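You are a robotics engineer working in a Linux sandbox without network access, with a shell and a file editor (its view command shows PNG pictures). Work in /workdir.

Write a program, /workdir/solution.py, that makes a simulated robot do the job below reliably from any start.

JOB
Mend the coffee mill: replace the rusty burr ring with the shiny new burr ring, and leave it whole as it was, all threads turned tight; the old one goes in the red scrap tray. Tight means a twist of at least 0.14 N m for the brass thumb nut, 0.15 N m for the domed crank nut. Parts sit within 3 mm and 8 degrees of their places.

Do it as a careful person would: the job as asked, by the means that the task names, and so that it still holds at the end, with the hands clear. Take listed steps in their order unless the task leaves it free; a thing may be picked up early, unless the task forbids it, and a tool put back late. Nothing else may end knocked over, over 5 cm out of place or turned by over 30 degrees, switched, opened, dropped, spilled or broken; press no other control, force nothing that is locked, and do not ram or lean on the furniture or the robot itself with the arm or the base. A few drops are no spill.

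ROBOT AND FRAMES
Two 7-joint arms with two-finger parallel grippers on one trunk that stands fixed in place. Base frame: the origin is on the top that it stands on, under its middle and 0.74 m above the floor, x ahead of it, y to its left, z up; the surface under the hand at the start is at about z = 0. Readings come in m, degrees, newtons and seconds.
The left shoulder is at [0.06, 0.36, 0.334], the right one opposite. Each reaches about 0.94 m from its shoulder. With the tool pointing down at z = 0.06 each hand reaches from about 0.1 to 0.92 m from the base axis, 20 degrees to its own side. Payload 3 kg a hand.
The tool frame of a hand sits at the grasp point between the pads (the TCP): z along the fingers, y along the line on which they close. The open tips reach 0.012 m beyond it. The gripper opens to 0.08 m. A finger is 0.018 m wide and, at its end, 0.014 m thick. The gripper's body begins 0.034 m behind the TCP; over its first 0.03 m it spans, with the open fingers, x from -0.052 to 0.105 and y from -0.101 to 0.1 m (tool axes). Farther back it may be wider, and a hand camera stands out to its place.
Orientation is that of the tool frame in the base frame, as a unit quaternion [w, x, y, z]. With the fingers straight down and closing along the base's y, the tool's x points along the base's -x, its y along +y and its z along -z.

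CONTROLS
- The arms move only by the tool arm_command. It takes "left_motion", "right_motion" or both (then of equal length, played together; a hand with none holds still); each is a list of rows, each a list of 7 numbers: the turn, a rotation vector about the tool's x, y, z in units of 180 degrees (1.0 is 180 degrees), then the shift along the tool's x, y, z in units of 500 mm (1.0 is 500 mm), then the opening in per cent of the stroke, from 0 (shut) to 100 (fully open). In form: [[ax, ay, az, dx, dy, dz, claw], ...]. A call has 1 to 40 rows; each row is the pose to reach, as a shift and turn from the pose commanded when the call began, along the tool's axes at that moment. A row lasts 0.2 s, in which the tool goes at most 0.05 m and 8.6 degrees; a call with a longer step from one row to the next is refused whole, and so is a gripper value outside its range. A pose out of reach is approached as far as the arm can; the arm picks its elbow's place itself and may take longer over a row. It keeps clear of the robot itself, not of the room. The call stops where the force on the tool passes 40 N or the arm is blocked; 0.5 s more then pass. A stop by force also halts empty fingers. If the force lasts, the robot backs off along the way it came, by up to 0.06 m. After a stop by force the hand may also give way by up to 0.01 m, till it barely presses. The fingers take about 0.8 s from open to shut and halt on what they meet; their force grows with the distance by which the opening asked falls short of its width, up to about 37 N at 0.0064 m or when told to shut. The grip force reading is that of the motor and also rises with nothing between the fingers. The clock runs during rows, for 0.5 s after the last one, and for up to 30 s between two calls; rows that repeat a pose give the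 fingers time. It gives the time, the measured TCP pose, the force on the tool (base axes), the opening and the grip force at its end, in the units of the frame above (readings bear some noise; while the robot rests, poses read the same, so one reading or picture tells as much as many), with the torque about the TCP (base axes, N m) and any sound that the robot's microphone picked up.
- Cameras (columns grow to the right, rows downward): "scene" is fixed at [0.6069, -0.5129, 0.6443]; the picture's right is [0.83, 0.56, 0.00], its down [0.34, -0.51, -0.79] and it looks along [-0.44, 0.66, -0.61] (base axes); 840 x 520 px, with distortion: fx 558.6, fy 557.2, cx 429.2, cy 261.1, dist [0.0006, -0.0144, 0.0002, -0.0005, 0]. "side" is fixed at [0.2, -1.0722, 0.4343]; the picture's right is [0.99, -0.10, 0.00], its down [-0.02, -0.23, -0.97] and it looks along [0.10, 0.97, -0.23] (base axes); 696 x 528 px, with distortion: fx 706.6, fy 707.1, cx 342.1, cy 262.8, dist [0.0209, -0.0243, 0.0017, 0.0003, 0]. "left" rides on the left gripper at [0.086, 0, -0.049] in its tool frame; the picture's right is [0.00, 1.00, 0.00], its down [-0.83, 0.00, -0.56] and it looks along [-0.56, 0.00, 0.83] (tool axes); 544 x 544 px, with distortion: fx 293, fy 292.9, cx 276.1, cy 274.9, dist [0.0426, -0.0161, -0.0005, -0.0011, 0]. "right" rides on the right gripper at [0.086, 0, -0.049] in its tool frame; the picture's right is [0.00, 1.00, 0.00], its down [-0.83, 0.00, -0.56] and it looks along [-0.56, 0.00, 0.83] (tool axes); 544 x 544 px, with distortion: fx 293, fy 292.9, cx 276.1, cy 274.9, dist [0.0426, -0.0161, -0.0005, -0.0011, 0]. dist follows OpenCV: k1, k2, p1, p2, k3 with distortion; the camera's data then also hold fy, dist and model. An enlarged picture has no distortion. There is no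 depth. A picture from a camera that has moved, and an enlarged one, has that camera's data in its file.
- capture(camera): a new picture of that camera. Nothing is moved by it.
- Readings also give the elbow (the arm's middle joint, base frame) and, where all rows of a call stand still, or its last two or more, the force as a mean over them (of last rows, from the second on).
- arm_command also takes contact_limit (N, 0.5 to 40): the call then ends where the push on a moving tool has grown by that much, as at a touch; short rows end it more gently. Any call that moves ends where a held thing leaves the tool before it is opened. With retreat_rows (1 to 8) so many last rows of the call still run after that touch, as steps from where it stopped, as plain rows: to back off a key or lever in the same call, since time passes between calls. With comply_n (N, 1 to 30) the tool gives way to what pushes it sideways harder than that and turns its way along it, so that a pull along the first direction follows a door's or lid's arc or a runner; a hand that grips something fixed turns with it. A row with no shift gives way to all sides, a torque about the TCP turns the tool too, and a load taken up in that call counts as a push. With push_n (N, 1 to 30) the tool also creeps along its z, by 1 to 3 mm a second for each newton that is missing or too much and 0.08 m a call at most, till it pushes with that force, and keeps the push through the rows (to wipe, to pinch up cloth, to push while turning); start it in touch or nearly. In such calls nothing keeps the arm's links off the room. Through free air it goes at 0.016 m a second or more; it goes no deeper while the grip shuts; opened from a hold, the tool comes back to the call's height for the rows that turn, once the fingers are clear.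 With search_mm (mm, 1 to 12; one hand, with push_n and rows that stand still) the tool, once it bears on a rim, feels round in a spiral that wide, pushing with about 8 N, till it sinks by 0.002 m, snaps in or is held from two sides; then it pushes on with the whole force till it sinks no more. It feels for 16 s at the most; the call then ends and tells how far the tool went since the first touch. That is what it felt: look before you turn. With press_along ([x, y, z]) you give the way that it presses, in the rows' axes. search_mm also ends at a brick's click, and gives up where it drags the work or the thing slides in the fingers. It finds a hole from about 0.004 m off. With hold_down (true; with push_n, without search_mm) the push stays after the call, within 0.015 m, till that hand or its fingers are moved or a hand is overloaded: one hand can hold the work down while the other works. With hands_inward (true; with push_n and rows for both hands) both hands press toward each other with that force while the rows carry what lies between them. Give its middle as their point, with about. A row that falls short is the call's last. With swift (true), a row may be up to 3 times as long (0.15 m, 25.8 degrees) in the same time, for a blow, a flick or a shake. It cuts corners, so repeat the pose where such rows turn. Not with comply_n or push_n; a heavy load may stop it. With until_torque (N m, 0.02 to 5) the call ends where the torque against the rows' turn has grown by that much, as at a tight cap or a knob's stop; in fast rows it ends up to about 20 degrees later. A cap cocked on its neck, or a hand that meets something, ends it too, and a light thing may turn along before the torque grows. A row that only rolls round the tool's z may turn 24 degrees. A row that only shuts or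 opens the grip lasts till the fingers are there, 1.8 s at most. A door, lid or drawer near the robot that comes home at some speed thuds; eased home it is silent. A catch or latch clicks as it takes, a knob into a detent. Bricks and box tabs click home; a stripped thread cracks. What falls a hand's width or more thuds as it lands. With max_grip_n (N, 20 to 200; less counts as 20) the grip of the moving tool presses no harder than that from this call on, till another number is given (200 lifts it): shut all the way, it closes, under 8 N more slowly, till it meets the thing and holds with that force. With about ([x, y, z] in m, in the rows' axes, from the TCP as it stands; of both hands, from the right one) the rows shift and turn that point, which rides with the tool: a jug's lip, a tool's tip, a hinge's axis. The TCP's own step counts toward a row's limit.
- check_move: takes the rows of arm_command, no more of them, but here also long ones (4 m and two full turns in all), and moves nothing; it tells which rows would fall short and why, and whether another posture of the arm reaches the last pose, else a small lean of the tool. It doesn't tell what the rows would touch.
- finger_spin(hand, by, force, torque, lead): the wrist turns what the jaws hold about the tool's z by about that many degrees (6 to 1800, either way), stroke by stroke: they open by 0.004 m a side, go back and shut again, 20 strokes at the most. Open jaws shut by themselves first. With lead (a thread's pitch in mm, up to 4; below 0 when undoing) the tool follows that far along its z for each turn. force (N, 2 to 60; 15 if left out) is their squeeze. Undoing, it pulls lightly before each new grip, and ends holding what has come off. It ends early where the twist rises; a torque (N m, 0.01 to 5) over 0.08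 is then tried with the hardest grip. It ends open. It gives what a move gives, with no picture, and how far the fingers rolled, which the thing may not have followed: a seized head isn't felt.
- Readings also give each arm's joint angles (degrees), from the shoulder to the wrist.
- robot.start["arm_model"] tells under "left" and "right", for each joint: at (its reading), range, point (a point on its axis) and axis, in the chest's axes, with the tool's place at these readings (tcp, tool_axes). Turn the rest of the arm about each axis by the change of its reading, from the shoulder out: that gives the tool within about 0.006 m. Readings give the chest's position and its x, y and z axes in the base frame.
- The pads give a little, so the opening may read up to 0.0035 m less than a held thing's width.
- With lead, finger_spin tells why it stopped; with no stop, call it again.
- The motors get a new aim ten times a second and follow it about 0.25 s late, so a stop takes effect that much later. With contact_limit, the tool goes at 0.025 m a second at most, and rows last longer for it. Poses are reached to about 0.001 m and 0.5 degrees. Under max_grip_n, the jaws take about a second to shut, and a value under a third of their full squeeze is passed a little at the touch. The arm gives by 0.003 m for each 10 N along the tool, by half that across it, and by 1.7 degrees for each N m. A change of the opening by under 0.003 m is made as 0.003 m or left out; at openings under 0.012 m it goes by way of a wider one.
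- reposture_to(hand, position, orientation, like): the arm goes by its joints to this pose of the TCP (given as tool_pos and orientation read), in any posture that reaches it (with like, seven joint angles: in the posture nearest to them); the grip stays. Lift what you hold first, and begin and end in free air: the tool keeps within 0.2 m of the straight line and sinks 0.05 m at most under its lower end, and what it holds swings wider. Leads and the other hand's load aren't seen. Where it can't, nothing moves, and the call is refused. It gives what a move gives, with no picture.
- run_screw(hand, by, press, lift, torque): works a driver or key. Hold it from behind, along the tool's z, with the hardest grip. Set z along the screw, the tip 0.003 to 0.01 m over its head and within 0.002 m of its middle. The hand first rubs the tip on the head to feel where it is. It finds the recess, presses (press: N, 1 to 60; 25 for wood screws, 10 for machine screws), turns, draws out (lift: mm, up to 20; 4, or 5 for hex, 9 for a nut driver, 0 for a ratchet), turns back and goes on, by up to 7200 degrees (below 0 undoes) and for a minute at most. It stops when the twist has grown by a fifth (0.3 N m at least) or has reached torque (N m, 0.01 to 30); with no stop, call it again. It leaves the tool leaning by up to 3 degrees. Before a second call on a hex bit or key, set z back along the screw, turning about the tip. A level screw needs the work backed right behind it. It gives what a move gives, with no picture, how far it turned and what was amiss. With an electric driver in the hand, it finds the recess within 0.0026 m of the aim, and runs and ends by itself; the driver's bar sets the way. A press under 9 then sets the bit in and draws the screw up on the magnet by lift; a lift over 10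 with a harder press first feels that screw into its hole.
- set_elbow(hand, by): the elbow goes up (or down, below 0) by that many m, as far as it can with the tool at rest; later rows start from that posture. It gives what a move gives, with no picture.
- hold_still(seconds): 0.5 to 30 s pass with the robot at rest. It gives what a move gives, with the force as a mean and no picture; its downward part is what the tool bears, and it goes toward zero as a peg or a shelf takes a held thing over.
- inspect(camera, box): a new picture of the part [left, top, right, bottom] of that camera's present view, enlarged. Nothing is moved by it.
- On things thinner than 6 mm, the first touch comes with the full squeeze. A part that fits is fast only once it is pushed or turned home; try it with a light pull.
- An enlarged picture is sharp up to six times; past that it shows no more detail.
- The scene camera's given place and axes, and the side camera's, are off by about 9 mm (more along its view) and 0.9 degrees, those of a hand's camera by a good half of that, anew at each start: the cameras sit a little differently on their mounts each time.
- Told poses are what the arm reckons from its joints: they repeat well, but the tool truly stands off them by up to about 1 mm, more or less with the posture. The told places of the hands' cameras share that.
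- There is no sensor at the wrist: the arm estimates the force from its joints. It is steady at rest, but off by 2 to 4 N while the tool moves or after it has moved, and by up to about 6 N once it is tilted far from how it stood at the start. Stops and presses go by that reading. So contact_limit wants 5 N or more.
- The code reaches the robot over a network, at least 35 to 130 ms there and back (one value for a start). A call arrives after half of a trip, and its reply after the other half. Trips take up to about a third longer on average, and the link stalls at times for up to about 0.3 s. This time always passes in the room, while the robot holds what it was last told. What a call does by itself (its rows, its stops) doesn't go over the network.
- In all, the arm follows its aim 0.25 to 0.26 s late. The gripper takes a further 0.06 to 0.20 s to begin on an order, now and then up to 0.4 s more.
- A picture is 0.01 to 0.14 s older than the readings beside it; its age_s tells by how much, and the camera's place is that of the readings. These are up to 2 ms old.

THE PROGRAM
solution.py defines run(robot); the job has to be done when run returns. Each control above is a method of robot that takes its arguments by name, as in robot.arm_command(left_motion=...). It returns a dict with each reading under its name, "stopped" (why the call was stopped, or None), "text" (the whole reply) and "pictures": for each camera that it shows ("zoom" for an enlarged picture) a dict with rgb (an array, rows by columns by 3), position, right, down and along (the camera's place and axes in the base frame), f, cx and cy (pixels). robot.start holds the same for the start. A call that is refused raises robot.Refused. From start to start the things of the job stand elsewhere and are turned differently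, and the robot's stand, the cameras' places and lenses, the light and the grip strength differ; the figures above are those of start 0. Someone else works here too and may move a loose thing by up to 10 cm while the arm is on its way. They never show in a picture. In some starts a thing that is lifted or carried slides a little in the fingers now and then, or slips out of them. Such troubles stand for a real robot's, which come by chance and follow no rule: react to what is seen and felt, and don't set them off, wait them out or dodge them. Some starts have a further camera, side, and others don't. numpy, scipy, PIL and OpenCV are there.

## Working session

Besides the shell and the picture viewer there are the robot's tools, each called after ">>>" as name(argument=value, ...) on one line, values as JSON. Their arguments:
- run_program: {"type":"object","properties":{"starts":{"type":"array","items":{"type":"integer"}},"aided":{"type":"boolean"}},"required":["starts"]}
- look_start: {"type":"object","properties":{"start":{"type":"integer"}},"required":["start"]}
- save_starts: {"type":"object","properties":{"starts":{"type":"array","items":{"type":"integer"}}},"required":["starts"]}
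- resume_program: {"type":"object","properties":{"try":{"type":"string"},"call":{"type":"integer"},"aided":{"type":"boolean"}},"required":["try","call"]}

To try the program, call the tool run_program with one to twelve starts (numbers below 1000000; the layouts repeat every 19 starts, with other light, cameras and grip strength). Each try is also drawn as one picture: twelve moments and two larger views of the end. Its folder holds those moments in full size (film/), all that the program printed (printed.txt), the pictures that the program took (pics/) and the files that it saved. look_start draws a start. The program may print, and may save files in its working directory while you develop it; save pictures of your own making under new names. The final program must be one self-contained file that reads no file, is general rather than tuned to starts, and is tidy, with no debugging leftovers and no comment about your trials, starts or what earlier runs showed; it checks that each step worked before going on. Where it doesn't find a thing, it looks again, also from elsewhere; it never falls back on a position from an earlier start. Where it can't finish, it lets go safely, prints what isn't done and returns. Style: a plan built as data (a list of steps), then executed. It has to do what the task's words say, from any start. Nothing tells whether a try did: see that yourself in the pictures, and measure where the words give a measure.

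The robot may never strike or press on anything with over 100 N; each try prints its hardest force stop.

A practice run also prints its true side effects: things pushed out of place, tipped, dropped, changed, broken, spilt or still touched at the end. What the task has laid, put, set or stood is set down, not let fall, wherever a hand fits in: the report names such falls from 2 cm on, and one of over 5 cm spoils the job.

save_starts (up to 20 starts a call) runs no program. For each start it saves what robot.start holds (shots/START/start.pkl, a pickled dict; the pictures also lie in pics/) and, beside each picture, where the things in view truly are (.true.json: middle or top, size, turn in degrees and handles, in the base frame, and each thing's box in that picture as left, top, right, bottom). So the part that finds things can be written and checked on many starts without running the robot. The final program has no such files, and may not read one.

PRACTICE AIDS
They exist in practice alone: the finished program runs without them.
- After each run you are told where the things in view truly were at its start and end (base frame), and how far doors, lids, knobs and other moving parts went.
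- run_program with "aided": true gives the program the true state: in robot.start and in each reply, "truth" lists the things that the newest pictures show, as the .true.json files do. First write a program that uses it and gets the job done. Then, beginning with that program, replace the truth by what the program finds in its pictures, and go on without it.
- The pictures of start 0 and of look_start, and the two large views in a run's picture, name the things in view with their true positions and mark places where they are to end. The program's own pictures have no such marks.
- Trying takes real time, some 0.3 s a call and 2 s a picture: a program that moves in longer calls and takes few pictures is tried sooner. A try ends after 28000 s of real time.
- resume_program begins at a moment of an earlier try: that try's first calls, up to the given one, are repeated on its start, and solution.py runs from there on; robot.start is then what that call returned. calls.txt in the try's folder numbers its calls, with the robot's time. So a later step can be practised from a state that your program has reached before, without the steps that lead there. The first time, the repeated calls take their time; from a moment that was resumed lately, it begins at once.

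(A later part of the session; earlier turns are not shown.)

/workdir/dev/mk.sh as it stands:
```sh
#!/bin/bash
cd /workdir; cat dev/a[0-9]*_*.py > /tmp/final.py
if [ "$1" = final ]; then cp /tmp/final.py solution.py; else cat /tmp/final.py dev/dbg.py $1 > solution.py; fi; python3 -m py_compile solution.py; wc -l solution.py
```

```bash
cd /workdir; cat dev/a5_reach.py dev/a6_arm.py
```

```text
# ---------------------------------------------------------------- reach and clearance

class Chain:
    """Forward and inverse kinematics of one arm, for many postures at once."""

    def __init__(self, start, side):
        model = start['arm_model'][side]
        chest = Pose(start['chest position'], np.array(start['chest axes']).T)
        self.at, self.limits = np.radians(model['at']), np.radians(model['range'])
        self.points, self.axes = chest.out(model['point']), unit(np.array(model['axis']) @ chest.R.T)
        self.tcp = chest @ Pose(model['tcp'], Rotation.from_matrix(np.array(model['tool_axes']).T).as_matrix())
        self.shoulder = self.points[0]

    def forward(self, Q):
        R, t = np.tile(np.eye(3), (len(Q), 1, 1)), np.zeros((len(Q), 3))
        points, axes = [], []
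        for i, (point, axis) in enumerate(zip(self.points, self.axes)):
            points.append(R @ point + t)
            axes.append(R @ axis)
            K, a = np.cross(np.eye(3), axis), (Q[:, i] - self.at[i])[:, None, None]
            R = R @ (np.eye(3) + np.sin(a) * K + (1 - np.cos(a)) * (K @ K))
            t = points[-1] - R @ point
        return R @ self.tcp.p + t, R @ self.tcp.R, np.stack(points, 1), np.stack(axes, 1)

    def solve(self, goal, Q, rounds=25):
        """Postures near Q that reach the goal, and which of them do."""
        for _ in range(rounds):
            p, R, points, axes = self.forward(Q)
            error = np.c_[goal.p - p, 0.3 * rotvec(goal.R @ R.transpose(0, 2, 1))]
            reached = np.linalg.norm(error, axis=1) < 5e-4
            if reached.all():
                break
            J = np.concatenate([np.cross(axes, p[:, None] - points), 0.3 * axes], 2)
            step = (J @ np.linalg.solve(J.transpose(0, 2, 1) @ J + 1e-4 * np.eye(6), error[..., None]))[..., 0]
            step *= np.minimum(1, 0.5 / (np.abs(step).max(1, keepdims=True) + 1e-9))
            Q = np.clip(Q + step, self.limits[:, 0], self.limits[:, 1])
        return Q, reached

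    def seeds(self, goal):
        """Elbow-up postures with several swivels, wrist bends and rolls, as starts for solve."""
        facing = np.radians(bearing(goal.p - self.shoulder)) * np.sign(self.axes[0][2])
        return np.array([[facing - s, 0.3, s, 2.1, w, 0.7, r] for s in (-0.7, 0.0, 0.5, 1.0)
                         for w in (-1.6, 0.0, 1.6) for r in (-2.9, -0.8, 1.3)])

    def slack(self, Q):
        """Degrees left to the nearest joint limit."""
        return np.degrees(np.minimum(Q - self.limits[:, 0], self.limits[:, 1] - Q).min(1))

    def balls(self, Q):
        """Centres of the balls (radii LINK_RADII) that stand for the links from the upper arm to the wrist."""
        p, R, points, axes = self.forward(Q)
        shoulder, upper, elbow, wrist = points[:, 0], points[:, 2], points[:, 3], points[:, 4]
        back = -R[:, :, 2]
        bend = elbow + unit(np.cross(axes[:, 3], axes[:, 4])) * 0.0825
        bend = wrist + axes[:, 4] * ((bend - wrist) * axes[:, 4]).sum(1, keepdims=True)
        return np.stack([0.5 * (shoulder + upper), upper, elbow, bend, 0.67 * bend + 0.33 * wrist,
                         0.33 * bend + 0.67 * wrist, wrist, p + 0.24 * back, p + 0.19 * back, p + 0.14 * back], 1)


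LINK_RADII = np.array([0.07, 0.08, 0.1, 0.075, 0.065, 0.075, 0.085, 0.055, 0.055, 0.048])
MAST = (lathe((0.047, 0), (0.047, 0.1), sides=12) + prism(oblong(0.162, 0.05), 0.085, 0.118).at(-0.009, 0) +
        rod(vec(0, 0, 0.1), vec(-0.16, 0, 1.0), 0.022))
PEDESTAL = (prism(oblong(0.16, 0.19), 0, 0.08).at(-0.08, 0) + lathe((0.095, 0), (0.095, 0.15), sides=12) +
            lathe((0.07, 0.15), (0.07, 0.4), sides=12))


def hand_balls(width, load=Shape()):
    """The gripper, its camera and what it holds, as balls (x, y, z, radius) in the tool frame."""
    balls = [(0, y, z, 0.023) for y in np.linspace(-0.08, 0.08, 9) for z in (-0.055, -0.085)]
    balls += [(0.091, 0, -0.064, 0.021), (0.06, 0, -0.085, 0.01), (-0.04, 0, -0.058, 0.018), (-0.04, 0, -0.074, 0.018)]
    balls += [(0, -0.065, -0.127, 0.03), (0, 0.07, -0.118, 0.02)]
    for side in (-1, 1):
        balls += [(0, side * (width / 2 + 0.007), 0.002, 0.01), (0, side * (width / 2 + 0.016), -0.022, 0.012)]
    for corners, _ in load.pieces:
        balls += [(*corner, 0.002) for corner in corners[::1 + len(corners) // 12]]
    return np.array(balls)


def between(start, goal, shift, angle):
    """Poses along the straight way from start to goal, in steps of at most shift and angle."""
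    count = int(max(1, np.ceil(np.linalg.norm(goal.p - start.p) / shift), np.ceil(start.angle_to(goal) / angle - 1e-6)))
    return [start.toward(goal, (i + 1) / count) for i in range(count)]


Route = namedtuple('Route', 'merit path posture choice')
COMFORTABLE = 1.75


class Planner:
    """Finds postures in which the working arm follows a path, clear of the robot itself and of the things."""

    def __init__(self, chain):
        self.chain, self.body = chain, MAST
        self.own_pedestal = PEDESTAL.at(*chain.shoulder[:2])

    def mind(self, idle_chain, joints):
        """Takes in how the other arm stands."""
        _, _, points, axes = idle_chain.forward(joints[None])
        shoulder, across = idle_chain.shoulder, 0.11 * axes[0, 1]
        self.body = (MAST + PEDESTAL.at(*shoulder[:2]) + rod(shoulder - across, shoulder + across, 0.07) +
                     rod(shoulder, points[0, 3], 0.07))

    def link_room(self, Q, things):
        balls = self.chain.balls(Q)
        room = np.minimum((self.body + things).distance(balls), balls[..., 2])
        room[:, 5:] = np.minimum(room[:, 5:], self.own_pedestal.distance(balls[:, 5:]))
        return (room - LINK_RADII).min(1)

    def hand_room(self, poses, balls, things):
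        centres = np.array([pose.out(balls[:, :3]) for pose in poses])
        return ((self.body + self.own_pedestal + things).distance(centres) - balls[:, 3]).min()

    def swing_room(self, start, goal, balls, things):
        """The least clearance on the way by the joints from one posture to another."""
        Q = np.linspace(start, goal, 24)
        p, R, _, _ = self.chain.forward(Q)
        return min(self.link_room(Q, things).min(), self.hand_room(map(Pose, p, R), balls, things), p[:, 2].min() - 0.1)

    def follow(self, path, balls, things, hand_things):
        """The merit (up to 2) of a path and the best posture to begin it in, or None."""
        poses = path[:1] + [pose for a, b in zip(path, path[1:]) for pose in between(a, b, 0.05, 24)]
        room = self.hand_room(poses, balls, hand_things)
        if room < 0.002:
            return None
        first, reached = self.chain.solve(path[0], self.chain.seeds(path[0]), 30)
        first = first[reached]
        Q, trail = first, []
        for pose in poses:
            if not len(Q):
                return None
            Q, reached = self.chain.solve(pose, Q, 8)
            kept = reached & (self.chain.slack(Q) > 2)
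            first, Q, trail = first[kept], Q[kept], [step[kept] for step in trail + [Q]]
        if not len(Q):
            return None
        flat = np.concatenate(trail)
        slack = self.chain.slack(flat).reshape(len(trail), -1).min(0)
        room = np.minimum(room, self.link_room(flat, things).reshape(len(trail), -1).min(0))
        merit = np.minimum(slack / 15, 1) + np.minimum(room / 0.025, 1) - np.abs(first[:, [2, 4]]) @ [0.1, 0.04]
        best = np.where(room > 0, merit, -9).argmax()
        return (merit[best], first[best]) if room[best] > 0 else None

    def routes(self, options, balls, things, hand_things):
        """The usable ones of some (drawback, path, choice) options, best first; the search ends at a comfortable one."""
        routes = []
        for drawback, path, choice in sorted(options, key=lambda option: option[0]):
            if routes and routes[0].merit > COMFORTABLE - drawback:
                break
            followed = self.follow(path, balls, things, hand_things)
            if followed:
                routes = sorted(routes + [Route(followed[0] - drawback, path, followed[1], choice)], key=lambda route: -route.merit)
        return routes


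# ---------------------------------------------------------------- driving an arm

ROW_SHIFT, ROW_TURN, ROW_ROLL, MAX_ROWS, FULL_OPENING = 0.04, 8.0, 23.9, 40, 0.08


class Trouble(Exception):
    """A step did not go as planned."""


class Arm:
    """One arm: its last readings, the pose it was last told (aim), its moves and its camera."""

    def __init__(self, robot, side):
        self.robot, self.side, self.chain = robot, side, Chain(robot.start, side)
        self.note(robot.start)
        self.aim, self.opening, self.mount = self.pose, min(self.width, FULL_OPENING), NOMINAL_MOUNT
        self.lens = robot.start['pictures'][side]

    def note(self, reply):
        w, x, y, z = reply[self.side + '_orientation']
        self.pose = Pose(reply[self.side + '_tool_pos'], Rotation.from_quat([x, y, z, w]).as_matrix())
        self.joints = np.radians(reply[self.side + '_joint angles'])
        self.width = reply[self.side + '_gripper_width']
        self.force = np.array(reply[self.side + '_ft_force'])
        self.torque = np.array(reply[self.side + '_wrist_torque'])
        self.stopped = reply.get('stopped') or ('out of reach' if 'out of reach' in reply.get('text', '') else None)

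    @property
    def sag(self):
        """How far the tool stands above (or below) its aim."""
        return self.pose.p[2] - self.aim.p[2]

    def rows(self, path):
        rows = []
        for pose, opening in path:
            local = self.aim.inv() @ pose
            rows.append([*(rotvec(local.R) / np.pi).tolist(), *(local.p / 0.5).tolist(),
                         float(100 * min(opening / FULL_OPENING, 1))])
        return {self.side + '_motion': rows}

    def reaches(self, poses):
        """Whether the robot says that it can pass through these poses from where it stands."""
        return 'fall short' not in self.robot.check_move(**self.rows([(pose, self.opening) for pose in poses]))['text']

    def play(self, path, **limits):
        """Runs a list of (pose, opening) and tells whether it ran to its end."""
        for first in range(0, len(path), MAX_ROWS):
            part = path[first:first + MAX_ROWS]
            self.note(self.robot.arm_command(**self.rows(part), **limits))
            self.aim, self.opening = part[-1]
            if self.stopped:
                self.aim = self.pose
                return False
        return True

    def go(self, goal, opening=None, shift=ROW_SHIFT, rest=0, **limits):
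        local = self.aim.inv() @ goal
        rolls_only = np.abs(np.r_[local.p[:2], local.R[:2, 2]]).max() < 1e-7
        poses = between(self.aim, goal, shift, ROW_ROLL if rolls_only else ROW_TURN) + [goal] * rest
        return self.play([(pose, self.opening if opening is None else opening) for pose in poses], **limits)

    def grip(self, opening):
        return self.play([(self.aim, opening)])

    def swing(self, goal, joints):
        """Goes by the joints to a pose in free air; tells whether the robot agreed to."""
        x, y, z, w = Rotation.from_matrix(goal.R).as_quat().tolist()
        try:
            self.note(self.robot.reposture_to(hand=self.side, position=goal.p.tolist(), orientation=[w, x, y, z],
                                              like=np.degrees(joints).tolist()))
        except self.robot.Refused:
            return False
        self.aim = self.pose if self.stopped else goal
        return True

    def insist(self, done):
        if not done:
            raise Trouble(f'the {self.side} arm was stopped: {self.stopped}')

    def look(self, point=None, size=0.0):
        """A picture of `size` m round a point, or of all that the camera sees."""
        side = len(self.lens['rgb'])
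        middle, half = np.full(2, side / 2), side / 2
        if point is not None:
            x, y, depth = (self.pose @ self.mount).into(point)
            half = np.clip(self.lens['f'] * size / 2 / max(depth, 0.02), side / 12, half)
            middle = [self.lens['cx'], self.lens['cy']] + self.lens['f'] * np.array([x, y]) / max(depth, 0.02)
        left, top = np.clip(middle - half, 0, side - 2 * half).astype(int).tolist()
        box = [left, top, left + int(2 * half), top + int(2 * half)]
        return View(self.robot.inspect(camera=self.side, box=box)['pictures']['zoom'], self.width, self.mount)
```

```bash
cd /workdir; cat dev/a7_things.py dev/a8_worker.py
```

```text
# ---------------------------------------------------------------- the things of the job

PITCH, THREAD_LENGTH = 0.001, 0.006

# hold: the tool in the part's frame; fits: whether the part can go into the mill in this grip
Grip = namedtuple('Grip', 'hold width fits', defaults=[True])
# twist: what counts as tight (N m); sectors: (lowest, highest) tool yaws in the mill's frame that leave room for strokes
Thread = namedtuple('Thread', 'twist sectors')
# period: the turn after which it looks the same (0: round); spins: the turns that leave it as good as it was;
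# entry: how far over its seat it is clear of the spindle or stud
Kind = namedtuple('Kind', 'shape colours period spins grips entry thread', defaults=[(0,), (), 0.0, None])

ANY_SPIN = range(0, 360, 15)
RING_KIND = Kind(RING, RING_COLOURS, 180, (0, 180),
                 [Grip(tool(vec(0.006, 0, 0.024), 0, 45), 0.036), Grip(tool(0.016 * UP, 0), 0.036, False)] +
                 [Grip(tool(0.016 * UP, yaw), 0.044, False) for yaw in (45, 75, 105, 135)], 0.096)
HOPPER_KIND = Kind(HOPPER, HOPPER_COLOURS, 180, (0,), [Grip(tool(0.055 * UP, yaw), 0.0638) for yaw in ANY_SPIN], 0.089)
CRANK_KIND = Kind(CRANK, CRANK_COLOURS, 360, (0,),
                  [Grip(tool(0.014 * UP, yaw), 0.0193) for yaw in (180, 0, 165, 195, 15, -15)], 0.032)
THUMB_NUT_KIND = Kind(THUMB_NUT, THUMB_NUT_COLOURS, 0, ANY_SPIN, [Grip(tool(0.019 * UP, 0), 0.0209)], 0.018, Thread(
    0.14, [(middle + low, middle + high) for middle in (STUD_BEARING, STUD_BEARING + 180)
           for low, high in product(np.linspace(-47.5, 47.5, 5), repeat=2) if low < high]))
DOME_NUT_KIND = Kind(DOME_NUT, DOME_NUT_COLOURS, 0, ANY_SPIN, [Grip(tool(0.0133 * UP, 0), 0.023)], 0.018, Thread(
    0.15, [(low, low + span) for span in (167, 119, 71, 47) for low in range(0, 360, 20)]))


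class Thing:
    """A thing on the table, or a part with its seat in the mill's frame."""

    def __init__(self, name, kind, seat=None, fitted=False):
        self.name, self.kind, self.seat, self.fitted = name, kind, seat, fitted
        self.pose, self.known, self.rise = None, False, 0.0
        corners = kind.shape.corners
        self.middle = (corners.min(0) + corners.max(0)) / 2
        self.radius = np.linalg.norm(corners - self.middle, axis=1).max()


class Scene:
    """Where the things are believed to be."""

    def __init__(self):
        self.mill = Thing('coffee mill', Kind(BOX, BOX_COLOURS, 90))
        self.tray = Thing('scrap tray', Kind(TRAY, TRAY_COLOURS, 180))
        self.leaflet = Thing('leaflet', Kind(LEAFLET, LEAFLET_COLOURS, 360))
        parts = [Thing('domed nut', DOME_NUT_KIND, standing(0.161 * UP), True),
                 Thing('crank', CRANK_KIND, standing(0.147 * UP), True),
                 Thing('first thumb nut', THUMB_NUT_KIND, standing(STUDS[0] + 0.095 * UP), True),
                 Thing('second thumb nut', THUMB_NUT_KIND, standing(STUDS[1] + 0.095 * UP), True),
                 Thing('hopper', HOPPER_KIND, standing(PLATE_TOP * UP, STUD_BEARING), True),
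                 Thing('rusty burr ring', RING_KIND._replace(colours=RUSTY_RING_COLOURS), standing(0.082 * UP), True),
                 Thing('new burr ring', RING_KIND, standing(0.082 * UP))]
        self.things = {thing.name: thing for thing in [self.mill, self.tray, self.leaflet] + parts}

    def pose(self, thing):
        return self.mill.pose @ thing.seat.raised(thing.rise) if thing.fitted else thing.pose

    def shape(self, thing, without=None):
        """A thing's shape in its own frame; the mill's takes in the parts that are on it."""
        parts = [part for part in self.things.values() if part.fitted and thing is self.mill and part is not without]
        return sum((part.kind.shape.placed(part.seat.raised(part.rise)) for part in parts), thing.kind.shape)

    def bulk(self, *without):
        """All that stands on the table but for some things."""
        return sum((self.shape(thing).placed(thing.pose) for thing in self.things.values()
                    if thing.pose and not thing.fitted and thing not in without), Shape())


# ---------------------------------------------------------------- moving about and looking

TRAVEL_HEIGHT, OVERVIEW_HEIGHT, HOVER = 0.26, 0.46, 0.06
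OVERVIEW_PLACES = [vec(0.27, -0.15), vec(0.27, 0.19), vec(0.42, 0.0), vec(0.2, 0.03), vec(0.4, 0.36), vec(0.42, -0.36)]
GOOD_COLOUR, GOOD_MATCH = 0.7, 0.42
ROUND_ON_TABLE = ON_TABLE * [1, 1, 1, 1, 1, 0]
IN_FINGERS = np.array([0.004, 0.0005, 0.004, 0.01, 0.15, 0.03])

# inside: the part in the tool's frame; seen: where a picture put it against that, just after it was gripped
Load = namedtuple('Load', 'part grip inside seen')


class Worker:
    """The right arm with its camera: it gets about the table and keeps the scene up to date."""

    def __init__(self, robot):
        self.arm, self.idle = Arm(robot, 'right'), Arm(robot, 'left')
        self.scene, self.planner = Scene(), Planner(self.arm.chain)
        self.load, self.overviews, self.bare = None, [], np.zeros(PLAN_GRID.shape[:2], bool)

    def balls(self, width=None):
        load = self.load.part.kind.shape.placed(self.load.inside) if self.load else Shape()
        return hand_balls(self.arm.width if width is None else width, load)

    def stow_idle_arm(self, away):
        """Folds the left arm up, pointing to a bearing."""
        joints = np.radians([[-np.clip(away, 100, 160), 25, 0, 50, 0, 95, 0]])
        p, R, _, _ = self.idle.chain.forward(joints)
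        self.idle.swing(Pose(p[0], R[0]), joints[0])
        self.planner.mind(self.idle.chain, self.idle.joints)

    def rise(self, height=TRAVEL_HEIGHT):
        if self.arm.aim.p[2] < height - 0.002:
            self.arm.insist(self.arm.go(self.arm.aim.at_height(height)) or self.arm.stopped == 'out of reach')

    def travel(self, route):
        """Goes up, over the things and to the first pose of a route."""
        arm, chain, things = self.arm, self.arm.chain, self.scene.bulk()
        self.rise()
        detours = []
        for aside, height in product((0, 0.08), TRAVEL_HEIGHT + np.array([0, 0.06, 0.12, 0.18])):
            over = route.path[0].at_height(max(height, route.path[0].p[2])).shifted(aside * heading(-50))
            start, up = chain.solve(arm.aim.at_height(max(height, arm.aim.p[2])), arm.joints[None])
            goal, reached = chain.solve(over, route.posture[None])
            if up[0] and reached[0]:
                room = self.planner.swing_room(start[0], goal[0], self.balls(), things)
                detours.append((-min(room, 0.03), len(detours), height, over, goal[0]))
        for _, _, height, over, posture in sorted(detours):
            self.rise(height)
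            if arm.swing(over, posture):
                arm.insist(not arm.stopped)
                return arm.go(route.path[0]) or arm.insist(arm.stopped == 'out of reach')
        return False

    def begin(self, options, width=None, spared=()):
        """Brings the tool to the start of the best of some paths; the hand may come close to the spared things."""
        for _ in range(8):
            routes = self.planner.routes(options, self.balls(width), self.scene.bulk(), self.scene.bulk(*spared))
            if not routes:
                break
            if self.travel(routes[0]) and self.arm.reaches(routes[0].path):
                return routes[0]
            options = [option for option in options if option[1] is not routes[0].path]
        raise Trouble('the hand finds no way there')

    def go_over(self, place):
        """Holds the camera high over a place, looking down."""
        self.begin([(0.004 * abs(yaw - 10) + 0.46 - height, [tool(vec(*place[:2], height) + 0.06 * heading(yaw), yaw, 22)], None)
                    for yaw in range(-80, 131, 30) for height in (OVERVIEW_HEIGHT, 0.38)])
        self.arm.insist(self.arm.go(self.arm.aim, None if self.load else FULL_OPENING))

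    def in_the_way(self, thing=None):
        """All that may hide a thing."""
        load = self.load.part.kind.shape.placed(self.arm.pose @ self.load.inside) if self.load else Shape()
        return self.scene.bulk(thing) + self.planner.body + self.planner.own_pedestal + load

    def look_at(self, thing, pose=None):
        return self.arm.look((pose or self.scene.pose(thing)).out(thing.middle), 1.7 * thing.radius + 0.03)

    def best_match(self, thing, views, guesses, reach):
        shape, others = self.scene.shape(thing), self.in_the_way(thing)
        freedom = ON_TABLE if thing.kind.period else ROUND_ON_TABLE
        pose, _ = max((match(views, shape, guess, freedom, reach, others) for guess in guesses), key=lambda found: found[1])
        return match(views, shape, pose, freedom, 0.002, others)

    def guesses(self, thing):
        """Places in the overviews that have a thing's colours."""
        period = 0 if thing.radius < 0.04 else thing.kind.period
        found = colour_search(self.overviews, thing.kind.colours, period, self.in_the_way(thing))
        return [guess for score, guess in found if score > GOOD_COLOUR]

    def identify(self, thing, guess):
        """Looks closely at a place and notes the thing's pose if it is there."""
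        self.go_over(guess.p)
        period = thing.kind.period
        spins = range(0, period, 20) if 0 < period and thing.radius < 0.04 else range(0, 360, period or 360)
        pose, support = self.best_match(thing, [self.look_at(thing, guess)], [guess.spun(spin) for spin in spins], 0.007)
        if support > GOOD_MATCH:
            if thing.pose and period == 180:
                pose = pose.spun(wrap(pose.yaw - thing.pose.yaw, period) - wrap(pose.yaw - thing.pose.yaw))
            thing.pose, thing.known = pose, True
        return thing.known

    def find(self, thing, afresh=True):
        """Searches for a thing: over the place where it last was, then from other places."""
        thing.known = False
        if afresh:
            self.overviews = []
        for place in [None] * (not afresh) + ([thing.pose.p] if thing.pose else []) + OVERVIEW_PLACES:
            if place is not None:
                self.go_over(place)
                self.overviews.append(self.arm.look())
            if any(self.identify(thing, guess) for guess in self.guesses(thing)):
                return
        raise Trouble(f'the {thing.name} was not found')

    def measure(self, thing, poses):
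        """Looks at a thing from some poses and notes where exactly it is; it has to be about where it was believed."""
        views = []
        for pose in poses:
            self.arm.insist(self.arm.go(pose, rest=1))
            views.append(self.look_at(thing))
        pose, support = self.best_match(thing, views, [thing.pose], 0.005)
        if support < GOOD_MATCH + 0.1:
            shifted = [thing.pose.shifted(0.007 * heading(way)).spun(spin) for way in range(0, 360, 90) for spin in (-6, 6)]
            pose, support = self.best_match(thing, views, [pose] + shifted, 0.007)
        thing.known = support > GOOD_MATCH
        if not thing.known:
            raise Trouble(f'the {thing.name} is not where it was')
        moved = level_gap(pose.p, thing.pose.p) > 0.012 or pose.angle_to(thing.pose) > 12
        thing.pose = pose
        if moved:
            raise Trouble(f'the {thing.name} has moved')

    def calibrate(self):
        """Finds how the camera sits on the hand from three views of the whole mill."""
        arm, mill, views = self.arm, self.scene.mill, []
        facing = bearing(mill.pose.p - arm.chain.shoulder)
        route = self.begin([(0.002 * abs(first + 30) + 0.01 * (70 - step) + 2 * (height - 0.24),
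                             [tool(mill.pose.p + height * UP, facing + first + i * step) for i in range(3)], None)
                            for first in range(-90, 61, 30) for step in (70, 50) for height in (0.24, 0.29)])
        for pose in route.path:
            arm.insist(arm.go(pose, rest=1))
            views.append(arm.look(mill.pose.p + 0.12 * UP, 0.23))
        for shift in [0 * UP] + [reach * heading(way) for reach in (0.008, 0.016) for way in range(0, 360, 60)]:
            pose = mill.pose.shifted(shift)
            for view in views:
                view.mount = NOMINAL_MOUNT
            for reach in (0.024, 0.012, 0.004):
                pose, support = match(views, self.scene.shape(mill), pose, ON_TABLE, reach, mount_play=MOUNT_PLAY)
            if support > 0.5:
                mill.pose, arm.mount = pose, views[0].mount
                return
        mill.known = False
        raise Trouble('the camera could not be set up on the mill')

    def survey(self):
        """Puts the left arm away, finds the things and sets up the camera."""
        scene = self.scene
        if not self.overviews:
            self.idle.go(self.idle.aim.raised(0.06))
            self.rise(0.44)
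            self.stow_idle_arm(140)
        self.overviews = []
        for place in OVERVIEW_PLACES:
            self.go_over(place)
            self.overviews.append(self.arm.look())
            for thing in (scene.mill, scene.leaflet):
                thing.pose = (self.guesses(thing) or [None])[0]
            if len(self.overviews) > 1 and scene.mill.pose and scene.leaflet.pose:
                break
        self.find(scene.mill, afresh=False)
        self.stow_idle_arm(bearing(scene.mill.pose.p - self.idle.chain.shoulder) + 180)
        self.calibrate()
        for view in self.overviews:
            view.mount = self.arm.mount
            bare = (colour_maps(view)['bare'] > 0.5) & ~covered(view, view.fingers)
            pixels = view.pixels(np.dstack([PLAN_GRID, np.zeros(self.bare.shape)])).astype(np.float32)
            self.bare |= cv2.remap(bare.astype(np.uint8), pixels, None, cv2.INTER_NEAREST) > 0
        scene.leaflet.pose = (self.guesses(scene.leaflet) or [scene.leaflet.pose])[0]
        self.find(scene.tray, afresh=False)
        self.find(scene.things['new burr ring'], afresh=False)
```

```bash
cd /workdir; cat dev/a9_mender.py; cat dev/dbg.py
```

```text
# ---------------------------------------------------------------- handling the parts

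SIDE_LOOKS = ((0, 60), (0.02, -60), (0.3, 0))
STROKE_GAP = 0.009
ARM_GIVE = 1.7  # degrees for each N m
CRANK_LEAD = 7.0  # degrees against the way in which the domed nut drags the crank


def upright(pose):
    return pose.tilt > 170


def table_options(place, spins, grips, looking=True):
    """Ways to a part that stands, or is to stand, at a place on the table; the choice is (spin, grip, looks)."""
    options = []
    for spin, grip in product(spins, grips):
        down = place.spun(spin) @ grip.hold
        top, hover = down.at_height(TRAVEL_HEIGHT), down.raised(HOVER)
        for drawback, side in SIDE_LOOKS if looking and upright(down) else [(0, 0)]:
            looks = [hover.spun(side)] * bool(side) + [hover]
            options.append((drawback + 0.8 * (not grip.fits), [top.spun(side), *looks, down, top], (spin, grip, looks)))
    return options


class Mender(Worker):
    """Takes parts off the mill and puts them back. Each action goes on from whatever state the part is in."""

    def mill_options(self, part, grips, undoing):
        """Ways to a part's seat; the choice is (spin, grip, looks, sweep of a stroke)."""
        mill, thread, options = self.scene.mill.pose, part.kind.thread, []
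        turns = [(spin, 0) for spin in part.kind.spins]
        if thread:
            turns = [(low, high - low) if undoing else (high, low - high) for low, high in thread.sectors]
        widest = max(abs(sweep) for _, sweep in turns) or 1
        for (spin, sweep), grip in product(turns, grips):
            down = mill @ part.seat.spun(spin) @ grip.hold
            top = down.at_height(TRAVEL_HEIGHT)
            over = top.shifted(-mill.R @ part.seat.p * [1, 1, 0])
            for drawback, side in SIDE_LOOKS if upright(down) else [(0, 0)]:
                looks = [over.spun(side)] * bool(side) + [over]
                options.append((drawback + 0.9 * bool(sweep) * (1 - abs(sweep) / widest),
                                [*looks, top, down, down.spun(sweep)], (spin, grip, looks, sweep)))
        return options

    def go_to_seat(self, part, grips, undoing):
        """Measures the mill and goes over a part's seat. Gives the seat as it is to be met, the grip and the sweep."""
        mill = self.scene.mill
        if not mill.known:
            self.find(mill)
        spin, grip, looks, sweep = self.begin(self.mill_options(part, grips, undoing), grips[0].width, [mill]).choice
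        self.measure(mill, looks)
        return mill.pose @ part.seat.spun(spin), grip, sweep

    # ---- the fingers

    def close_on(self, part, grip, pose):
        """Goes down round a part that has this pose and shuts the fingers on it."""
        arm, down = self.arm, pose @ grip.hold
        opening = grip.width + (STROKE_GAP if part.fitted and part.kind.thread else 0.018)
        arm.insist(arm.go(down.at_height(max(arm.aim.p[2], down.p[2])), opening))
        arm.insist(arm.go(down.raised(min(HOVER, arm.aim.p[2] - down.p[2]))))
        arm.insist(arm.go(down, shift=0.005, rest=1, contact_limit=12))
        arm.insist(arm.grip(0))
        if abs(arm.width - grip.width) > 0.003:
            (self.scene.mill if part.fitted else part).known = False
            raise Trouble(f'the fingers missed the {part.name}')

    def take_up(self, part, grip, pose):
        """Notes that the part, which has this pose, is now in the fingers."""
        inside = self.arm.pose.inv() @ pose
        inside = Pose(inside.p * [1, 0, 1], grip.hold.inv().R)
        part.fitted, part.pose, self.load = False, None, Load(part, grip, inside, None)
        self.load = self.load._replace(seen=self.seen_in_fingers(Pose(0 * UP)))

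    def seen_in_fingers(self, guess):
        """How a picture shows the held part displaced, in the tool's frame."""
        part, _, inside, _ = self.load
        view = self.look_at(part, self.arm.pose @ inside)
        pose, _ = match([view], part.kind.shape.placed(inside), view.tool @ guess, IN_FINGERS, 0.003, self.scene.bulk())
        return view.tool.inv() @ pose

    def check_load(self):
        """Allows for a slide of the part in the fingers."""
        part, grip, inside, seen = self.load
        self.seen_in_fingers(seen)
        if abs(self.arm.width - grip.width) > 0.003:
            raise Trouble(f'the {part.name} is not held as it was')

    def lower(self, goal):
        """Goes down slowly, a little past the goal; tells whether the goal was reached."""
        arm = self.arm
        arm.go(goal.raised(-0.0007), shift=0.0018, rest=1, contact_limit=9)
        if arm.stopped and arm.pose.p[2] > goal.p[2] + 0.0015 and arm.force[2] < 7:
            arm.go(goal.raised(-0.0007), shift=0.0018, rest=1, contact_limit=12)
        return arm.pose.p[2] < goal.p[2] + 0.0015

    def let_go(self, gap=0.014):
        part, grip, inside, _ = self.load
        pose, self.load = self.arm.pose @ inside, None
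        part.pose, part.known = standing(pose.p, pose.yaw), True
        self.arm.grip(grip.width + gap)

    # ---- threads

    def stroke(self, nut, now, start, steps):
        """Rows that open the fingers, go back to start, shut, and turn the nut by these steps along its thread."""
        gap, begin = nut.kind.grips[0].width + STROKE_GAP, start.raised(nut.rise)
        rows = [(pose, gap) for pose in [now] + between(now, begin, ROW_SHIFT, ROW_ROLL)] + [(begin, 0)]
        for angle, step in zip(np.cumsum(steps), steps):
            nut.rise = float(np.clip(nut.rise + PITCH * step / 360, 0, THREAD_LENGTH))
            rows.append((start.spun(angle).raised(nut.rise), 0))
        return rows

    def spin(self, nut, start, sweep, turns):
        """Turns a free-running nut, stroke by stroke, and ends holding it."""
        arm, count = self.arm, int(np.ceil(abs(sweep) / ROW_ROLL))
        strokes, per_call = int(round(360 * turns / abs(sweep))), MAX_ROWS // (2 * count + 3)
        for first in range(0, strokes, per_call):
            rows = []
            for _ in range(min(per_call, strokes - first)):
                rows += self.stroke(nut, rows[-1][0] if rows else arm.aim, start, [sweep / count] * count + [0])
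            arm.insist(arm.play(rows))
            if abs(arm.width - nut.kind.grips[0].width) > 0.003:
                raise Trouble(f'the fingers lost the {nut.name}')

    def unscrew(self, nut, start, sweep):
        """Undoes a nut till a light pull lifts it."""
        arm = self.arm
        for turns in [(THREAD_LENGTH - nut.rise) / PITCH + 0.7] + [0.75] * 4:
            self.spin(nut, start, sweep, turns)
            held = arm.aim
            arm.insist(arm.go(held.raised(0.004), shift=0.001, rest=2))
            if arm.sag > -0.002 and arm.force[2] > -7:
                return arm.insist(arm.go(held, rest=1))
            arm.insist(arm.go(held, shift=0.002))
        raise Trouble(f'the {nut.name} does not come off')

    def twist(self, nut, start, angle):
        """Tightens by one stroke that ends slowly, and gives the twist (N m) that lets off as the fingers open."""
        arm = self.arm
        arm.insist(arm.play(self.stroke(nut, arm.aim, start, -angle * np.array([0.42, 0.26, 0.14, 0.08, 0.05, 0.05]))))
        torque, yaw = arm.torque[2], arm.pose.yaw
        arm.insist(arm.grip(nut.kind.grips[0].width + STROKE_GAP))
        return (torque - arm.torque[2] + wrap(yaw - arm.pose.yaw) / ARM_GIVE) / 2

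    def screw_down(self, nut, start, sweep):
        """Runs a nut down its thread and tightens it till the fingers slip on it."""
        self.spin(nut, start, sweep, max(nut.rise / PITCH - 0.55, 0))
        turned, twists = 0, []
        while turned < 900 and len(twists) < 5:
            angle = 24 if twists else min(abs(sweep), 48)
            twist = self.twist(nut, start, angle)
            turned, twists = turned + angle, twists + [twist] if twist > 0.09 else []
            if len(twists) > 1 and np.mean(twists[-2:]) > nut.kind.thread.twist + 0.01:
                return
        raise Trouble(f'the {nut.name} does not get tight')

    # ---- taking and placing

    def take_off(self, part):
        arm = self.arm
        seat, grip, sweep = self.go_to_seat(part, [grip for grip in part.kind.grips if grip.fits], True)
        self.close_on(part, grip, seat.raised(part.rise))
        if part.kind.thread:
            self.unscrew(part, seat @ grip.hold, sweep)
        self.take_up(part, grip, seat.spun(sweep).raised(part.rise))
        arm.insist(arm.go(arm.aim.raised(0.016), shift=0.002, contact_limit=14))
        arm.insist(arm.go((seat @ grip.hold).raised(part.kind.entry + 0.01), shift=0.008))

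    def usable_grips(self, part):
        """The grips in which a part can be brought to its seat."""
        scene = self.scene
        return [grip for grip in part.kind.grips if grip.fits and self.planner.routes(
            self.mill_options(part, [grip], False), hand_balls(grip.width), scene.bulk(part), scene.bulk(part, scene.mill))]

    def pick_up(self, part, grips):
        if not part.known:
            self.find(part)
        spin, grip, looks = self.begin(table_options(part.pose, part.kind.spins, grips), grips[0].width + 0.018, [part]).choice
        self.arm.insist(self.arm.grip(grip.width + 0.018))
        self.measure(part, looks)
        self.close_on(part, grip, part.pose.spun(spin))
        self.take_up(part, grip, part.pose.spun(spin))
        self.arm.insist(self.arm.go(self.arm.aim.raised(0.03), shift=0.01))

    def free_places(self, part):
        """Places on the bare table, handy for the arm and away from other things, best first."""
        scene, cells = self.scene, np.dstack([PLAN_GRID, np.full(self.bare.shape, 0.015)])[::3, ::3]
        room = cv2.distanceTransform(self.bare.astype(np.uint8), cv2.DIST_L2, 5)[::3, ::3] * CELL
        room = np.minimum(room, (self.planner.body + self.planner.own_pedestal).distance(cells) - 0.06)
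        for thing in scene.things.values():
            if thing.pose and not thing.fitted:
                margin = 0.05 if thing is scene.mill or thing.kind is RING_KIND else 0.01
                room = np.minimum(room, thing.kind.shape.placed(thing.pose).distance(cells) - margin)
        hopper = scene.things['hopper']
        for kept in self.free_places(hopper)[:1] if hopper.fitted and part is not hopper else []:
            room = np.minimum(room, np.linalg.norm(cells - kept, axis=2) - hopper.radius - 0.01)
        reach = np.linalg.norm((cells - self.arm.chain.shoulder)[..., :2], axis=2)
        merit = (np.minimum(room - part.radius, 0.04) - 0.4 * np.maximum(np.abs(reach - 0.52) - 0.15, 0) -
                 0.03 * np.linalg.norm(cells - scene.mill.pose.p, axis=2) - (room < part.radius))
        places = []
        while len(places) < 8 and merit.max() > -0.5:
            places.append(cells[np.unravel_index(merit.argmax(), merit.shape)] * [1, 1, 0])
            merit[np.linalg.norm(cells - places[-1], axis=2) < 0.05] = -1
        return places

    def set_down(self, options):
        """Stands the held part at the best of some (drawback, path, place) options."""
        arm, part = self.arm, self.load.part
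        place = self.begin(options, self.load.grip.width + 0.014).choice
        self.check_load()
        goal = place @ self.load.inside.inv()
        arm.insist(arm.go(goal.at_height(arm.aim.p[2])))
        arm.insist(arm.go(goal.raised(HOVER)))
        arm.insist(arm.go(goal.raised(0.012), shift=0.005, contact_limit=10))
        if not self.lower(goal) and arm.pose.p[2] > goal.p[2] + 0.008:
            raise Trouble(f'something is in the way under the {part.name}')
        self.let_go()
        part.pose = part.pose.at_height(place.p[2])
        self.measure(part, [arm.aim.raised(HOVER)])

    def placings(self, places, drawback=0.0):
        """Options for standing the held part with its middle at one of these points."""
        part, options = self.load.part, []
        for (rank, point), yaw in product(enumerate(places), range(0, 360, 30)):
            place = standing(point - turn('z', yaw) @ part.middle * [1, 1, 0], yaw)
            down = place @ self.load.inside.inv()
            handy = abs(wrap(down.yaw + 180 - bearing(point - self.arm.chain.shoulder) - 30))
            options.append((drawback + 0.05 * rank + 0.001 * handy, [down.at_height(TRAVEL_HEIGHT), down.raised(0.003)], place))
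        return options

    def park(self):
        """Stands the held part on the table where it can be taken again in a grip that fits the mill."""
        part, grip = self.load.part, self.load.grip
        options = self.placings(self.free_places(part))
        if not grip.fits:
            things, grips = self.scene.bulk(), [grip for grip in part.kind.grips if grip.fits]
            options = [option for option in options if self.planner.routes(
                table_options(option[2], part.kind.spins, grips), hand_balls(grips[0].width + 0.018), things, things)]
        self.set_down(options)

    def insert(self, part):
        """Lowers the held part onto its seat, or a nut onto the start of its thread."""
        arm = self.arm
        seat, _, sweep = self.go_to_seat(part, [self.load.grip], False)
        self.check_load()
        rise = THREAD_LENGTH if part.kind.thread else 0
        goal = seat.raised(rise) @ self.load.inside.inv()
        arm.insist(arm.go(goal.at_height(arm.aim.p[2])))
        arm.insist(arm.go(goal.raised(part.kind.entry - rise), shift=0.02))
        offsets = [0 * UP] + [0.0009 * heading(way) for way in range(0, 360, 60)] + [0.0018 * heading(way) for way in range(15, 360, 30)]
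        for offset in offsets:
            arm.insist(arm.go(goal.shifted(offset).at_height(arm.aim.p[2])))
            if self.lower(goal.shifted(offset)):
                part.rise = rise
                return seat.shifted(offset), sweep
            arm.insist(arm.go(arm.pose.raised(0.003), shift=0.002))
        raise Trouble(f'the {part.name} does not go home')

    def confirm(self, part):
        """Makes sure by a picture that a part sits in its place on the mill."""
        arm, scene, mill = self.arm, self.scene, self.scene.mill
        self.rise()
        arm.go(arm.aim.shifted((mill.pose.p - arm.aim.p) * [1, 1, 0] * upright(arm.aim)), rest=1)
        view = self.look_at(mill)
        mill.pose, _ = self.best_match(mill, [view], [mill.pose], 0.006)
        freedom = np.array([0.001, 0.001, 0.004, 0.05, 0.05, 0.2 * bool(part.kind.period)])
        pose, support = match([view], part.kind.shape, scene.pose(part), freedom, 0.004, scene.shape(mill, part).placed(mill.pose))
        return scene.pose(part).inv() @ pose

    # ---- the steps of the plan

    def lay_aside(self, part):
        if part.fitted:
            self.take_off(part)
        if self.load:
            self.park()
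        elif not part.known:
            self.find(part)

    def scrap(self, part):
        tray = self.scene.tray
        if part.fitted:
            self.take_off(part)
        elif not self.load:
            self.pick_up(part, part.kind.grips)
        if not tray.known:
            self.find(tray)
        self.set_down(self.placings([tray.pose.out(vec(x, y, TRAY_FLOOR)) for x, y in ((0, 0), (0.02, 0), (-0.02, 0))]))

    def refit(self, part):
        arm = self.arm
        if not part.fitted:
            for _ in range(3):
                if self.load and self.load.grip.fits:
                    break
                if self.load:
                    self.park()
                usable = self.usable_grips(part)
                self.pick_up(part, usable + [grip for grip in part.kind.grips if not grip.fits])
            seat, sweep = self.insert(part)
            if part.kind is CRANK_KIND:
                arm.insist(arm.go(arm.aim.spun(CRANK_LEAD), rest=1))
            self.let_go(STROKE_GAP if part.kind.thread else 0.016)
            part.fitted = True
        elif part.kind.thread:
            seat, grip, sweep = self.go_to_seat(part, part.kind.grips, False)
            self.close_on(part, grip, seat.raised(part.rise))
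        if part.kind.thread:
            start = seat @ part.kind.grips[0].hold
            arm.insist(arm.go(start.raised(part.rise)))
            self.screw_down(part, start, sweep)
            arm.insist(arm.go(start))
        self.confirm(part)

    def recover(self):
        """After a trouble: finds out whether the fingers still hold their load, and gets the hand up."""
        arm, load = self.arm, self.load
        if load:
            arm.grip(0)
            if abs(arm.width - load.grip.width) > 0.003:
                self.let_go()
                load.part.pose, load.part.known = load.part.pose.at_height(0), False
        else:
            arm.grip(arm.width + STROKE_GAP)
        arm.go(arm.aim.at_height(max(arm.aim.p[2], TRAVEL_HEIGHT)), shift=0.01)


# ---------------------------------------------------------------- the plan

PLAN = [
    ('find the things', Mender.survey, None),
    ('take off the', Mender.lay_aside, 'domed nut'),
    ('take off the', Mender.lay_aside, 'crank'),
    ('take off the', Mender.lay_aside, 'first thumb nut'),
    ('take off the', Mender.lay_aside, 'second thumb nut'),
    ('take off the', Mender.lay_aside, 'hopper'),
    ('scrap the', Mender.scrap, 'rusty burr ring'),
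    ('fit the', Mender.refit, 'new burr ring'),
    ('fit the', Mender.refit, 'hopper'),
    ('screw on the', Mender.refit, 'first thumb nut'),
    ('screw on the', Mender.refit, 'second thumb nut'),
    ('fit the', Mender.refit, 'crank'),
    ('screw on the', Mender.refit, 'domed nut'),
]
ATTEMPTS = 4


def run(robot):
    mender = Mender(robot)
    for index, (words, action, name) in enumerate(PLAN):
        for _ in range(ATTEMPTS):
            try:
                action(mender, *[mender.scene.things[name]] if name else [])
                break
            except Trouble as trouble:
                print(f'{words} {name or ""}: {trouble}')
                mender.recover()
        else:
            print('Not done:', '; '.join(f'{words} {name or ""}' for words, _, name in PLAN[index:]))
            return
    print('The mill is mended.')


# ---- debugging wrappers (development only)
import builtins,traceback,pickle,time,functools
_print=builtins.print
def log(*a):
    with open('log.txt','a') as f: _print(*a,file=f)
def print(*a): _print(*a); log('PRINT',*a)
_S=dict(calls=0,t=0,truth={},views=[],depth=0,robot=None,mender=None)
def _p(P): return 'None' if P is None else f'({P.p[0]:.4f},{P.p[1]:.4f},{P.p[2]:.4f}|{P.yaw:.1f},{P.tilt:.1f})'
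def _d(P): return f'{(P.p*1000).round(1)}{np.degrees(rotvec(P.R)).round(1)}'
_SH={'coffee mill box':'box','shiny new burr ring':'new','rusty burr ring':'rusty','copper hopper':'hopper','mill crank':'crank','brass thumb nut':'thumb','domed crank nut':'dome','red scrap tray':'tray','leaflet':'leaf'}
class Spy:
    def __init__(s,r): s._r=r; s.start=r.start; s.Refused=r.Refused
    def __getattr__(s,n):
        f=getattr(s._r,n)
        def g(**k):
            try: r=f(**k)
            except s.Refused as e: log('  REFUSED',n,str(e)[:200]); raise
            _S['calls']+=1; _S['t']=r.get('time',_S['t'])
            if n=='check_move':
                if 'fall short' in r['text']: log('  CHECK',r['text'][:260].replace('\n',' '))
                return r
            ex=' | '.join(l for l in r['text'].split('\n') if not l.startswith(('left_','right_','chest','time','head','stops so far'))).split('joints allow')[0]
            if n!='inspect':
                m=k.get('right_motion',[])
                log(f"    #{_S['calls']} t{_S['t']} {n[:3]}{len(m)} p{np.round(r['right_tool_pos'],4).tolist()} F{r['right_ft_force']} Tz{r['right_wrist_torque'][2]} w{r['right_gripper_width']} J{np.round(r['right_joint angles']).astype(int).tolist()}",r['stopped'] or '',ex[:200] if len(ex)>12 else '')
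            ch=[]; seen={}
            for x in r.get('truth',[]):
                if x['name'] in _SH:
                    nm=_SH[x['name']]; seen.setdefault(nm,[]).append((x.get('centre'),x.get('yaw'),x.get('tilt')))
            for nm,v in seen.items():
                if _S['truth'].get(nm)!=v: ch.append(f'{nm}{v}'); _S['truth'][nm]=v
            if ch: log('        T',' '.join(ch))
            return r
        return g
def _wrap(cls,name,pre=None,post=None):
    f=getattr(cls,name)
    @functools.wraps(f)
    def g(s,*a,**k):
        nm=' '.join(x.name for x in a if isinstance(x,Thing))
        if pre: log(f'  {name} {nm}',pre(s,*a,**k) if callable(pre) else '')
        t0=time.process_time(); r=f(s,*a,**k)
        if post: log(f'  ={name} {nm}',post(s,r,*a,**k))
        return r
    setattr(cls,name,g); return g
_look=Arm.look
def look(s,*a,**k):
    v=_look(s,*a,**k); v.no=_S['calls']; _S['views'].append(dict(no=v.no,width=s.width,mount=(s.mount.p,s.mount.R),truth=dict(_S['truth']))); return v
Arm.look=look
_match=match; _M=[]
def match(views,shape,pose,freedom,reach,others=Shape(),mount_play=np.zeros(6)):
    r=_match(views,shape,pose,freedom,reach,others,mount_play); _S['last']=([v.no for v in views],round(r[1],2)); return r
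def _state():
    m=_S['mender']; return {n:dict(fitted=t.fitted,rise=t.rise,known=t.known,pose=t.pose and (t.pose.p,t.pose.R)) for n,t in m.scene.things.items()}
def _rec(kind,thing,pose,**k):
    m=_S['mender']; _M.append(dict(kind=kind,name=thing.name,views=_S['last'][0],support=_S['last'][1],pose=(pose.p,pose.R),state=_state(),load=m.load and (m.load.part.name,m.load.inside.p,m.load.inside.R),**k))
    return ''
_wrap(Worker,'best_match',post=lambda s,r,t,*a:_rec('best',t,r[0])+f"{_p(r[0])} {_S['last']} was {_p(t.pose)}")
_wrap(Worker,'guesses',post=lambda s,r,t:[_p(x) for x in r])
_wrap(Worker,'calibrate',True,post=lambda s,r:f"{_p(s.scene.mill.pose)} {_d(NOMINAL_MOUNT.inv()@s.arm.mount)} {_S['last']}")
_wrap(Worker,'travel',lambda s,r:f'merit {r.merit:.2f} to {_p(r.path[0])} end {_p(r.path[-1])} q{np.degrees(r.posture).round()}')
_wrap(Mender,'seen_in_fingers',post=lambda s,r,g:_rec('hand',s.load.part,r)+f"{s.load.part.name} {_d(r)} {_S['last']}"+(f' slide {_d(r@s.load.seen.inv())}' if s.load.seen else f' inside {(s.load.inside.p*1000).round(1)}'))
_wrap(Mender,'twist',post=lambda s,r,n,st,a:f'{a} -> {r:.3f}')
_wrap(Mender,'lower',post=lambda s,r,g:f'{r} err {((s.arm.pose.p-g.p)*1000).round(1)} F{s.arm.force} {s.load.part.name}')
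_wrap(Mender,'confirm',post=lambda s,r,p:f"{_d(r) if isinstance(r,Pose) else r} {_S['last']}")
for _n in ('take_off','pick_up','park','insert','unscrew','screw_down','find','recover'): _wrap(Mender,_n,True)
def _step(f):
    def g(m,*a):
        _S['mender']=m; log(f"STEP {f.__name__} {a[0].name if a else ''} call {_S['calls']} t{_S['t']}")
        return f(m,*a)
    return g
PLAN=[(w,_step(f),n) for w,f,n in PLAN]
_run=run
def run(robot):
    try: _run(Spy(robot))
    except Exception: print('EXC',traceback.format_exc()[-700:])
    log('END',_S['t'],_S['calls']); pickle.dump(dict(views=_S['views'],matches=_M),open('dbg.pkl','wb'))
```

```bash
cd /workdir; dev/mk.sh; ls runs | tail -5; cat dev/mock.py | head -80
```

```text
1372 solution.py
029_start5
029_start6
029_start7
029_start8
029_start9
import sys,json,glob,pickle,time,os
os.environ['OMP_NUM_THREADS']='1'; os.environ['OPENBLAS_NUM_THREADS']='1'
exec(open('/workdir/dev/vlib.py').read())
def layout(s):
    T={}
    for f in glob.glob(f'/workdir/shots/{s}/pics/*.true.json'):
        for t in json.load(open(f))['things']: T.setdefault(t['name'],t)
    return {'coffee mill':tpose(T['coffee mill box']),'scrap tray':tpose(T['scrap']),'leaflet':tpose(T['leaflet'])@Pose((0,-0.0965,0)),'new burr ring':tpose(T['shiny new burr ring'])}
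class Mock:
    class Refused(Exception): pass
    def __init__(s,n):
        s.start=pickle.load(open(f'/workdir/shots/{n}/start.pkl','rb')); s.st=dict(s.start); s.t=0; s.W=0.02; s.pics=0
        s.K={h:Chain(s.start,h) for h in('left','right')}; s.q={h:np.radians(s.start[h+'_joint angles'])[None] for h in s.K}
        s.aim={h:Pose(*[x[0] for x in s.K[h].forward(s.q[h])[:2]]) for h in s.K}; s.minslack=99
    def reply(s,h,stop=None):
        P=s.aim[h]; x,y,z,w=Rotation.from_matrix(P.R).as_quat(); s.st.update({h+'_tool_pos':P.p,h+'_orientation':[w,x,y,z],h+'_joint angles':np.degrees(s.q[h][0]),'stopped':None,'text':stop or ''}); return s.st
    def arm_command(s,contact_limit=None,**k):
        (key,rows),=k.items(); h=key[:-7]; a=s.aim[h]; assert 1<=len(rows)<=40
        for r in rows:
            P=a.nudged(np.r_[np.array(r[3:6])*.5,np.array(r[:3])*np.pi]); d=s.aim[h].inv()@P
            assert np.linalg.norm(d.p)<=0.05 and s.aim[h].angle_to(P)<=(24 if np.abs(np.r_[d.p[:2],d.R[:2,2]]).max()<1e-6 else 8.6),(d.p,s.aim[h].angle_to(P))
            q,ok=s.K[h].solve(P,s.q[h],15)
            if not ok[0]: print('     OUT OF REACH',P.p.round(3),round(P.yaw),np.degrees(s.q[h]).round()); return s.reply(h,'out of reach')
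            s.q[h]=q; s.aim[h]=P; s.t+=0.2; s.st[h+'_gripper_width']=r[6]*0.0008 or s.W
        s.t+=0.6; return s.reply(h)
    def check_move(s,**k): return {'text':''}
    def reposture_to(s,hand,position,orientation,like):
        w,x,y,z=orientation; s.aim[hand]=Pose(position,Rotation.from_quat([x,y,z,w]).as_matrix()); s.q[hand]=np.radians(like)[None]; s.t+=3.5; return s.reply(hand)
    def inspect(s,camera,box):
        assert min(box)>=0 and max(box)<=544; s.pics+=1
        c=s.aim['right']@NOMINAL_MOUNT
        return {'pictures':{'zoom':dict(rgb=np.full((544,544,3),150,np.uint8),f=293,cx=272,cy=272,position=c.p,right=c.R[:,0],down=c.R[:,1],along=c.R[:,2])}}
def trial(n,L,verbose=False):
    R=Mock(n); g=globals(); merits=[]; rooms=[]
    g['match']=lambda views,shape,pose,*a,**k:(pose,0.7)
    Worker.guesses=lambda s,t:[L[t.name]]
    Worker.best_match=lambda s,t,v,gs,r:(gs[0],0.7)
    def close_on(s,part,grip,pose): R.W=grip.width; return _close(s,part,grip,pose)
    def travel(s,route):
        merits.append((round(float(route.merit),2),cur[0]))
        if verbose: print('    ',cur[0],round(route.merit,2),route.path[-1].p.round(3),round(route.path[-1].yaw),np.degrees(route.posture).round())
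        return _travel(s,route)
    def swing(s,goal,j):
        if s.side=='right': rooms.append((round(float(M.planner.swing_room(s.joints,j,M.balls(),M.scene.bulk())),3),cur[0]))
        return _swing(s,goal,j)
    Mender.close_on=close_on; Worker.travel=travel; Arm.swing=swing
    Mender.twist=lambda s,nut,st,a:(_twist(s,nut,st,a),0.2*(nut.rise==0))[1]
    M=Mender(R); cur=['']; t0=time.time()
    for words,action,name in PLAN:
        cur[0]=f'{words.split()[0]} {name}'
        try: action(M,*[M.scene.things[name]] if name else [])
        except Trouble as e: print('FAIL',n,cur[0],e); break
        if not name: M.bare&=(PLAN_GRID[...,0]<0.67)&(PLAN_GRID[...,1]>-0.52)
    print(n,f'sim {R.t:.0f}s cpu {time.time()-t0:.0f}s pics {R.pics} swings {len(merits)}',sorted(merits)[:3],min(rooms),flush=True); return M
_close=Mender.close_on; _travel=Worker.travel; _twist=Mender.twist; _swing=Arm.swing
if __name__=='__main__':
    for n in map(int,sys.argv[1].split(',')): trial(n,layout(n),len(sys.argv)>2)
```

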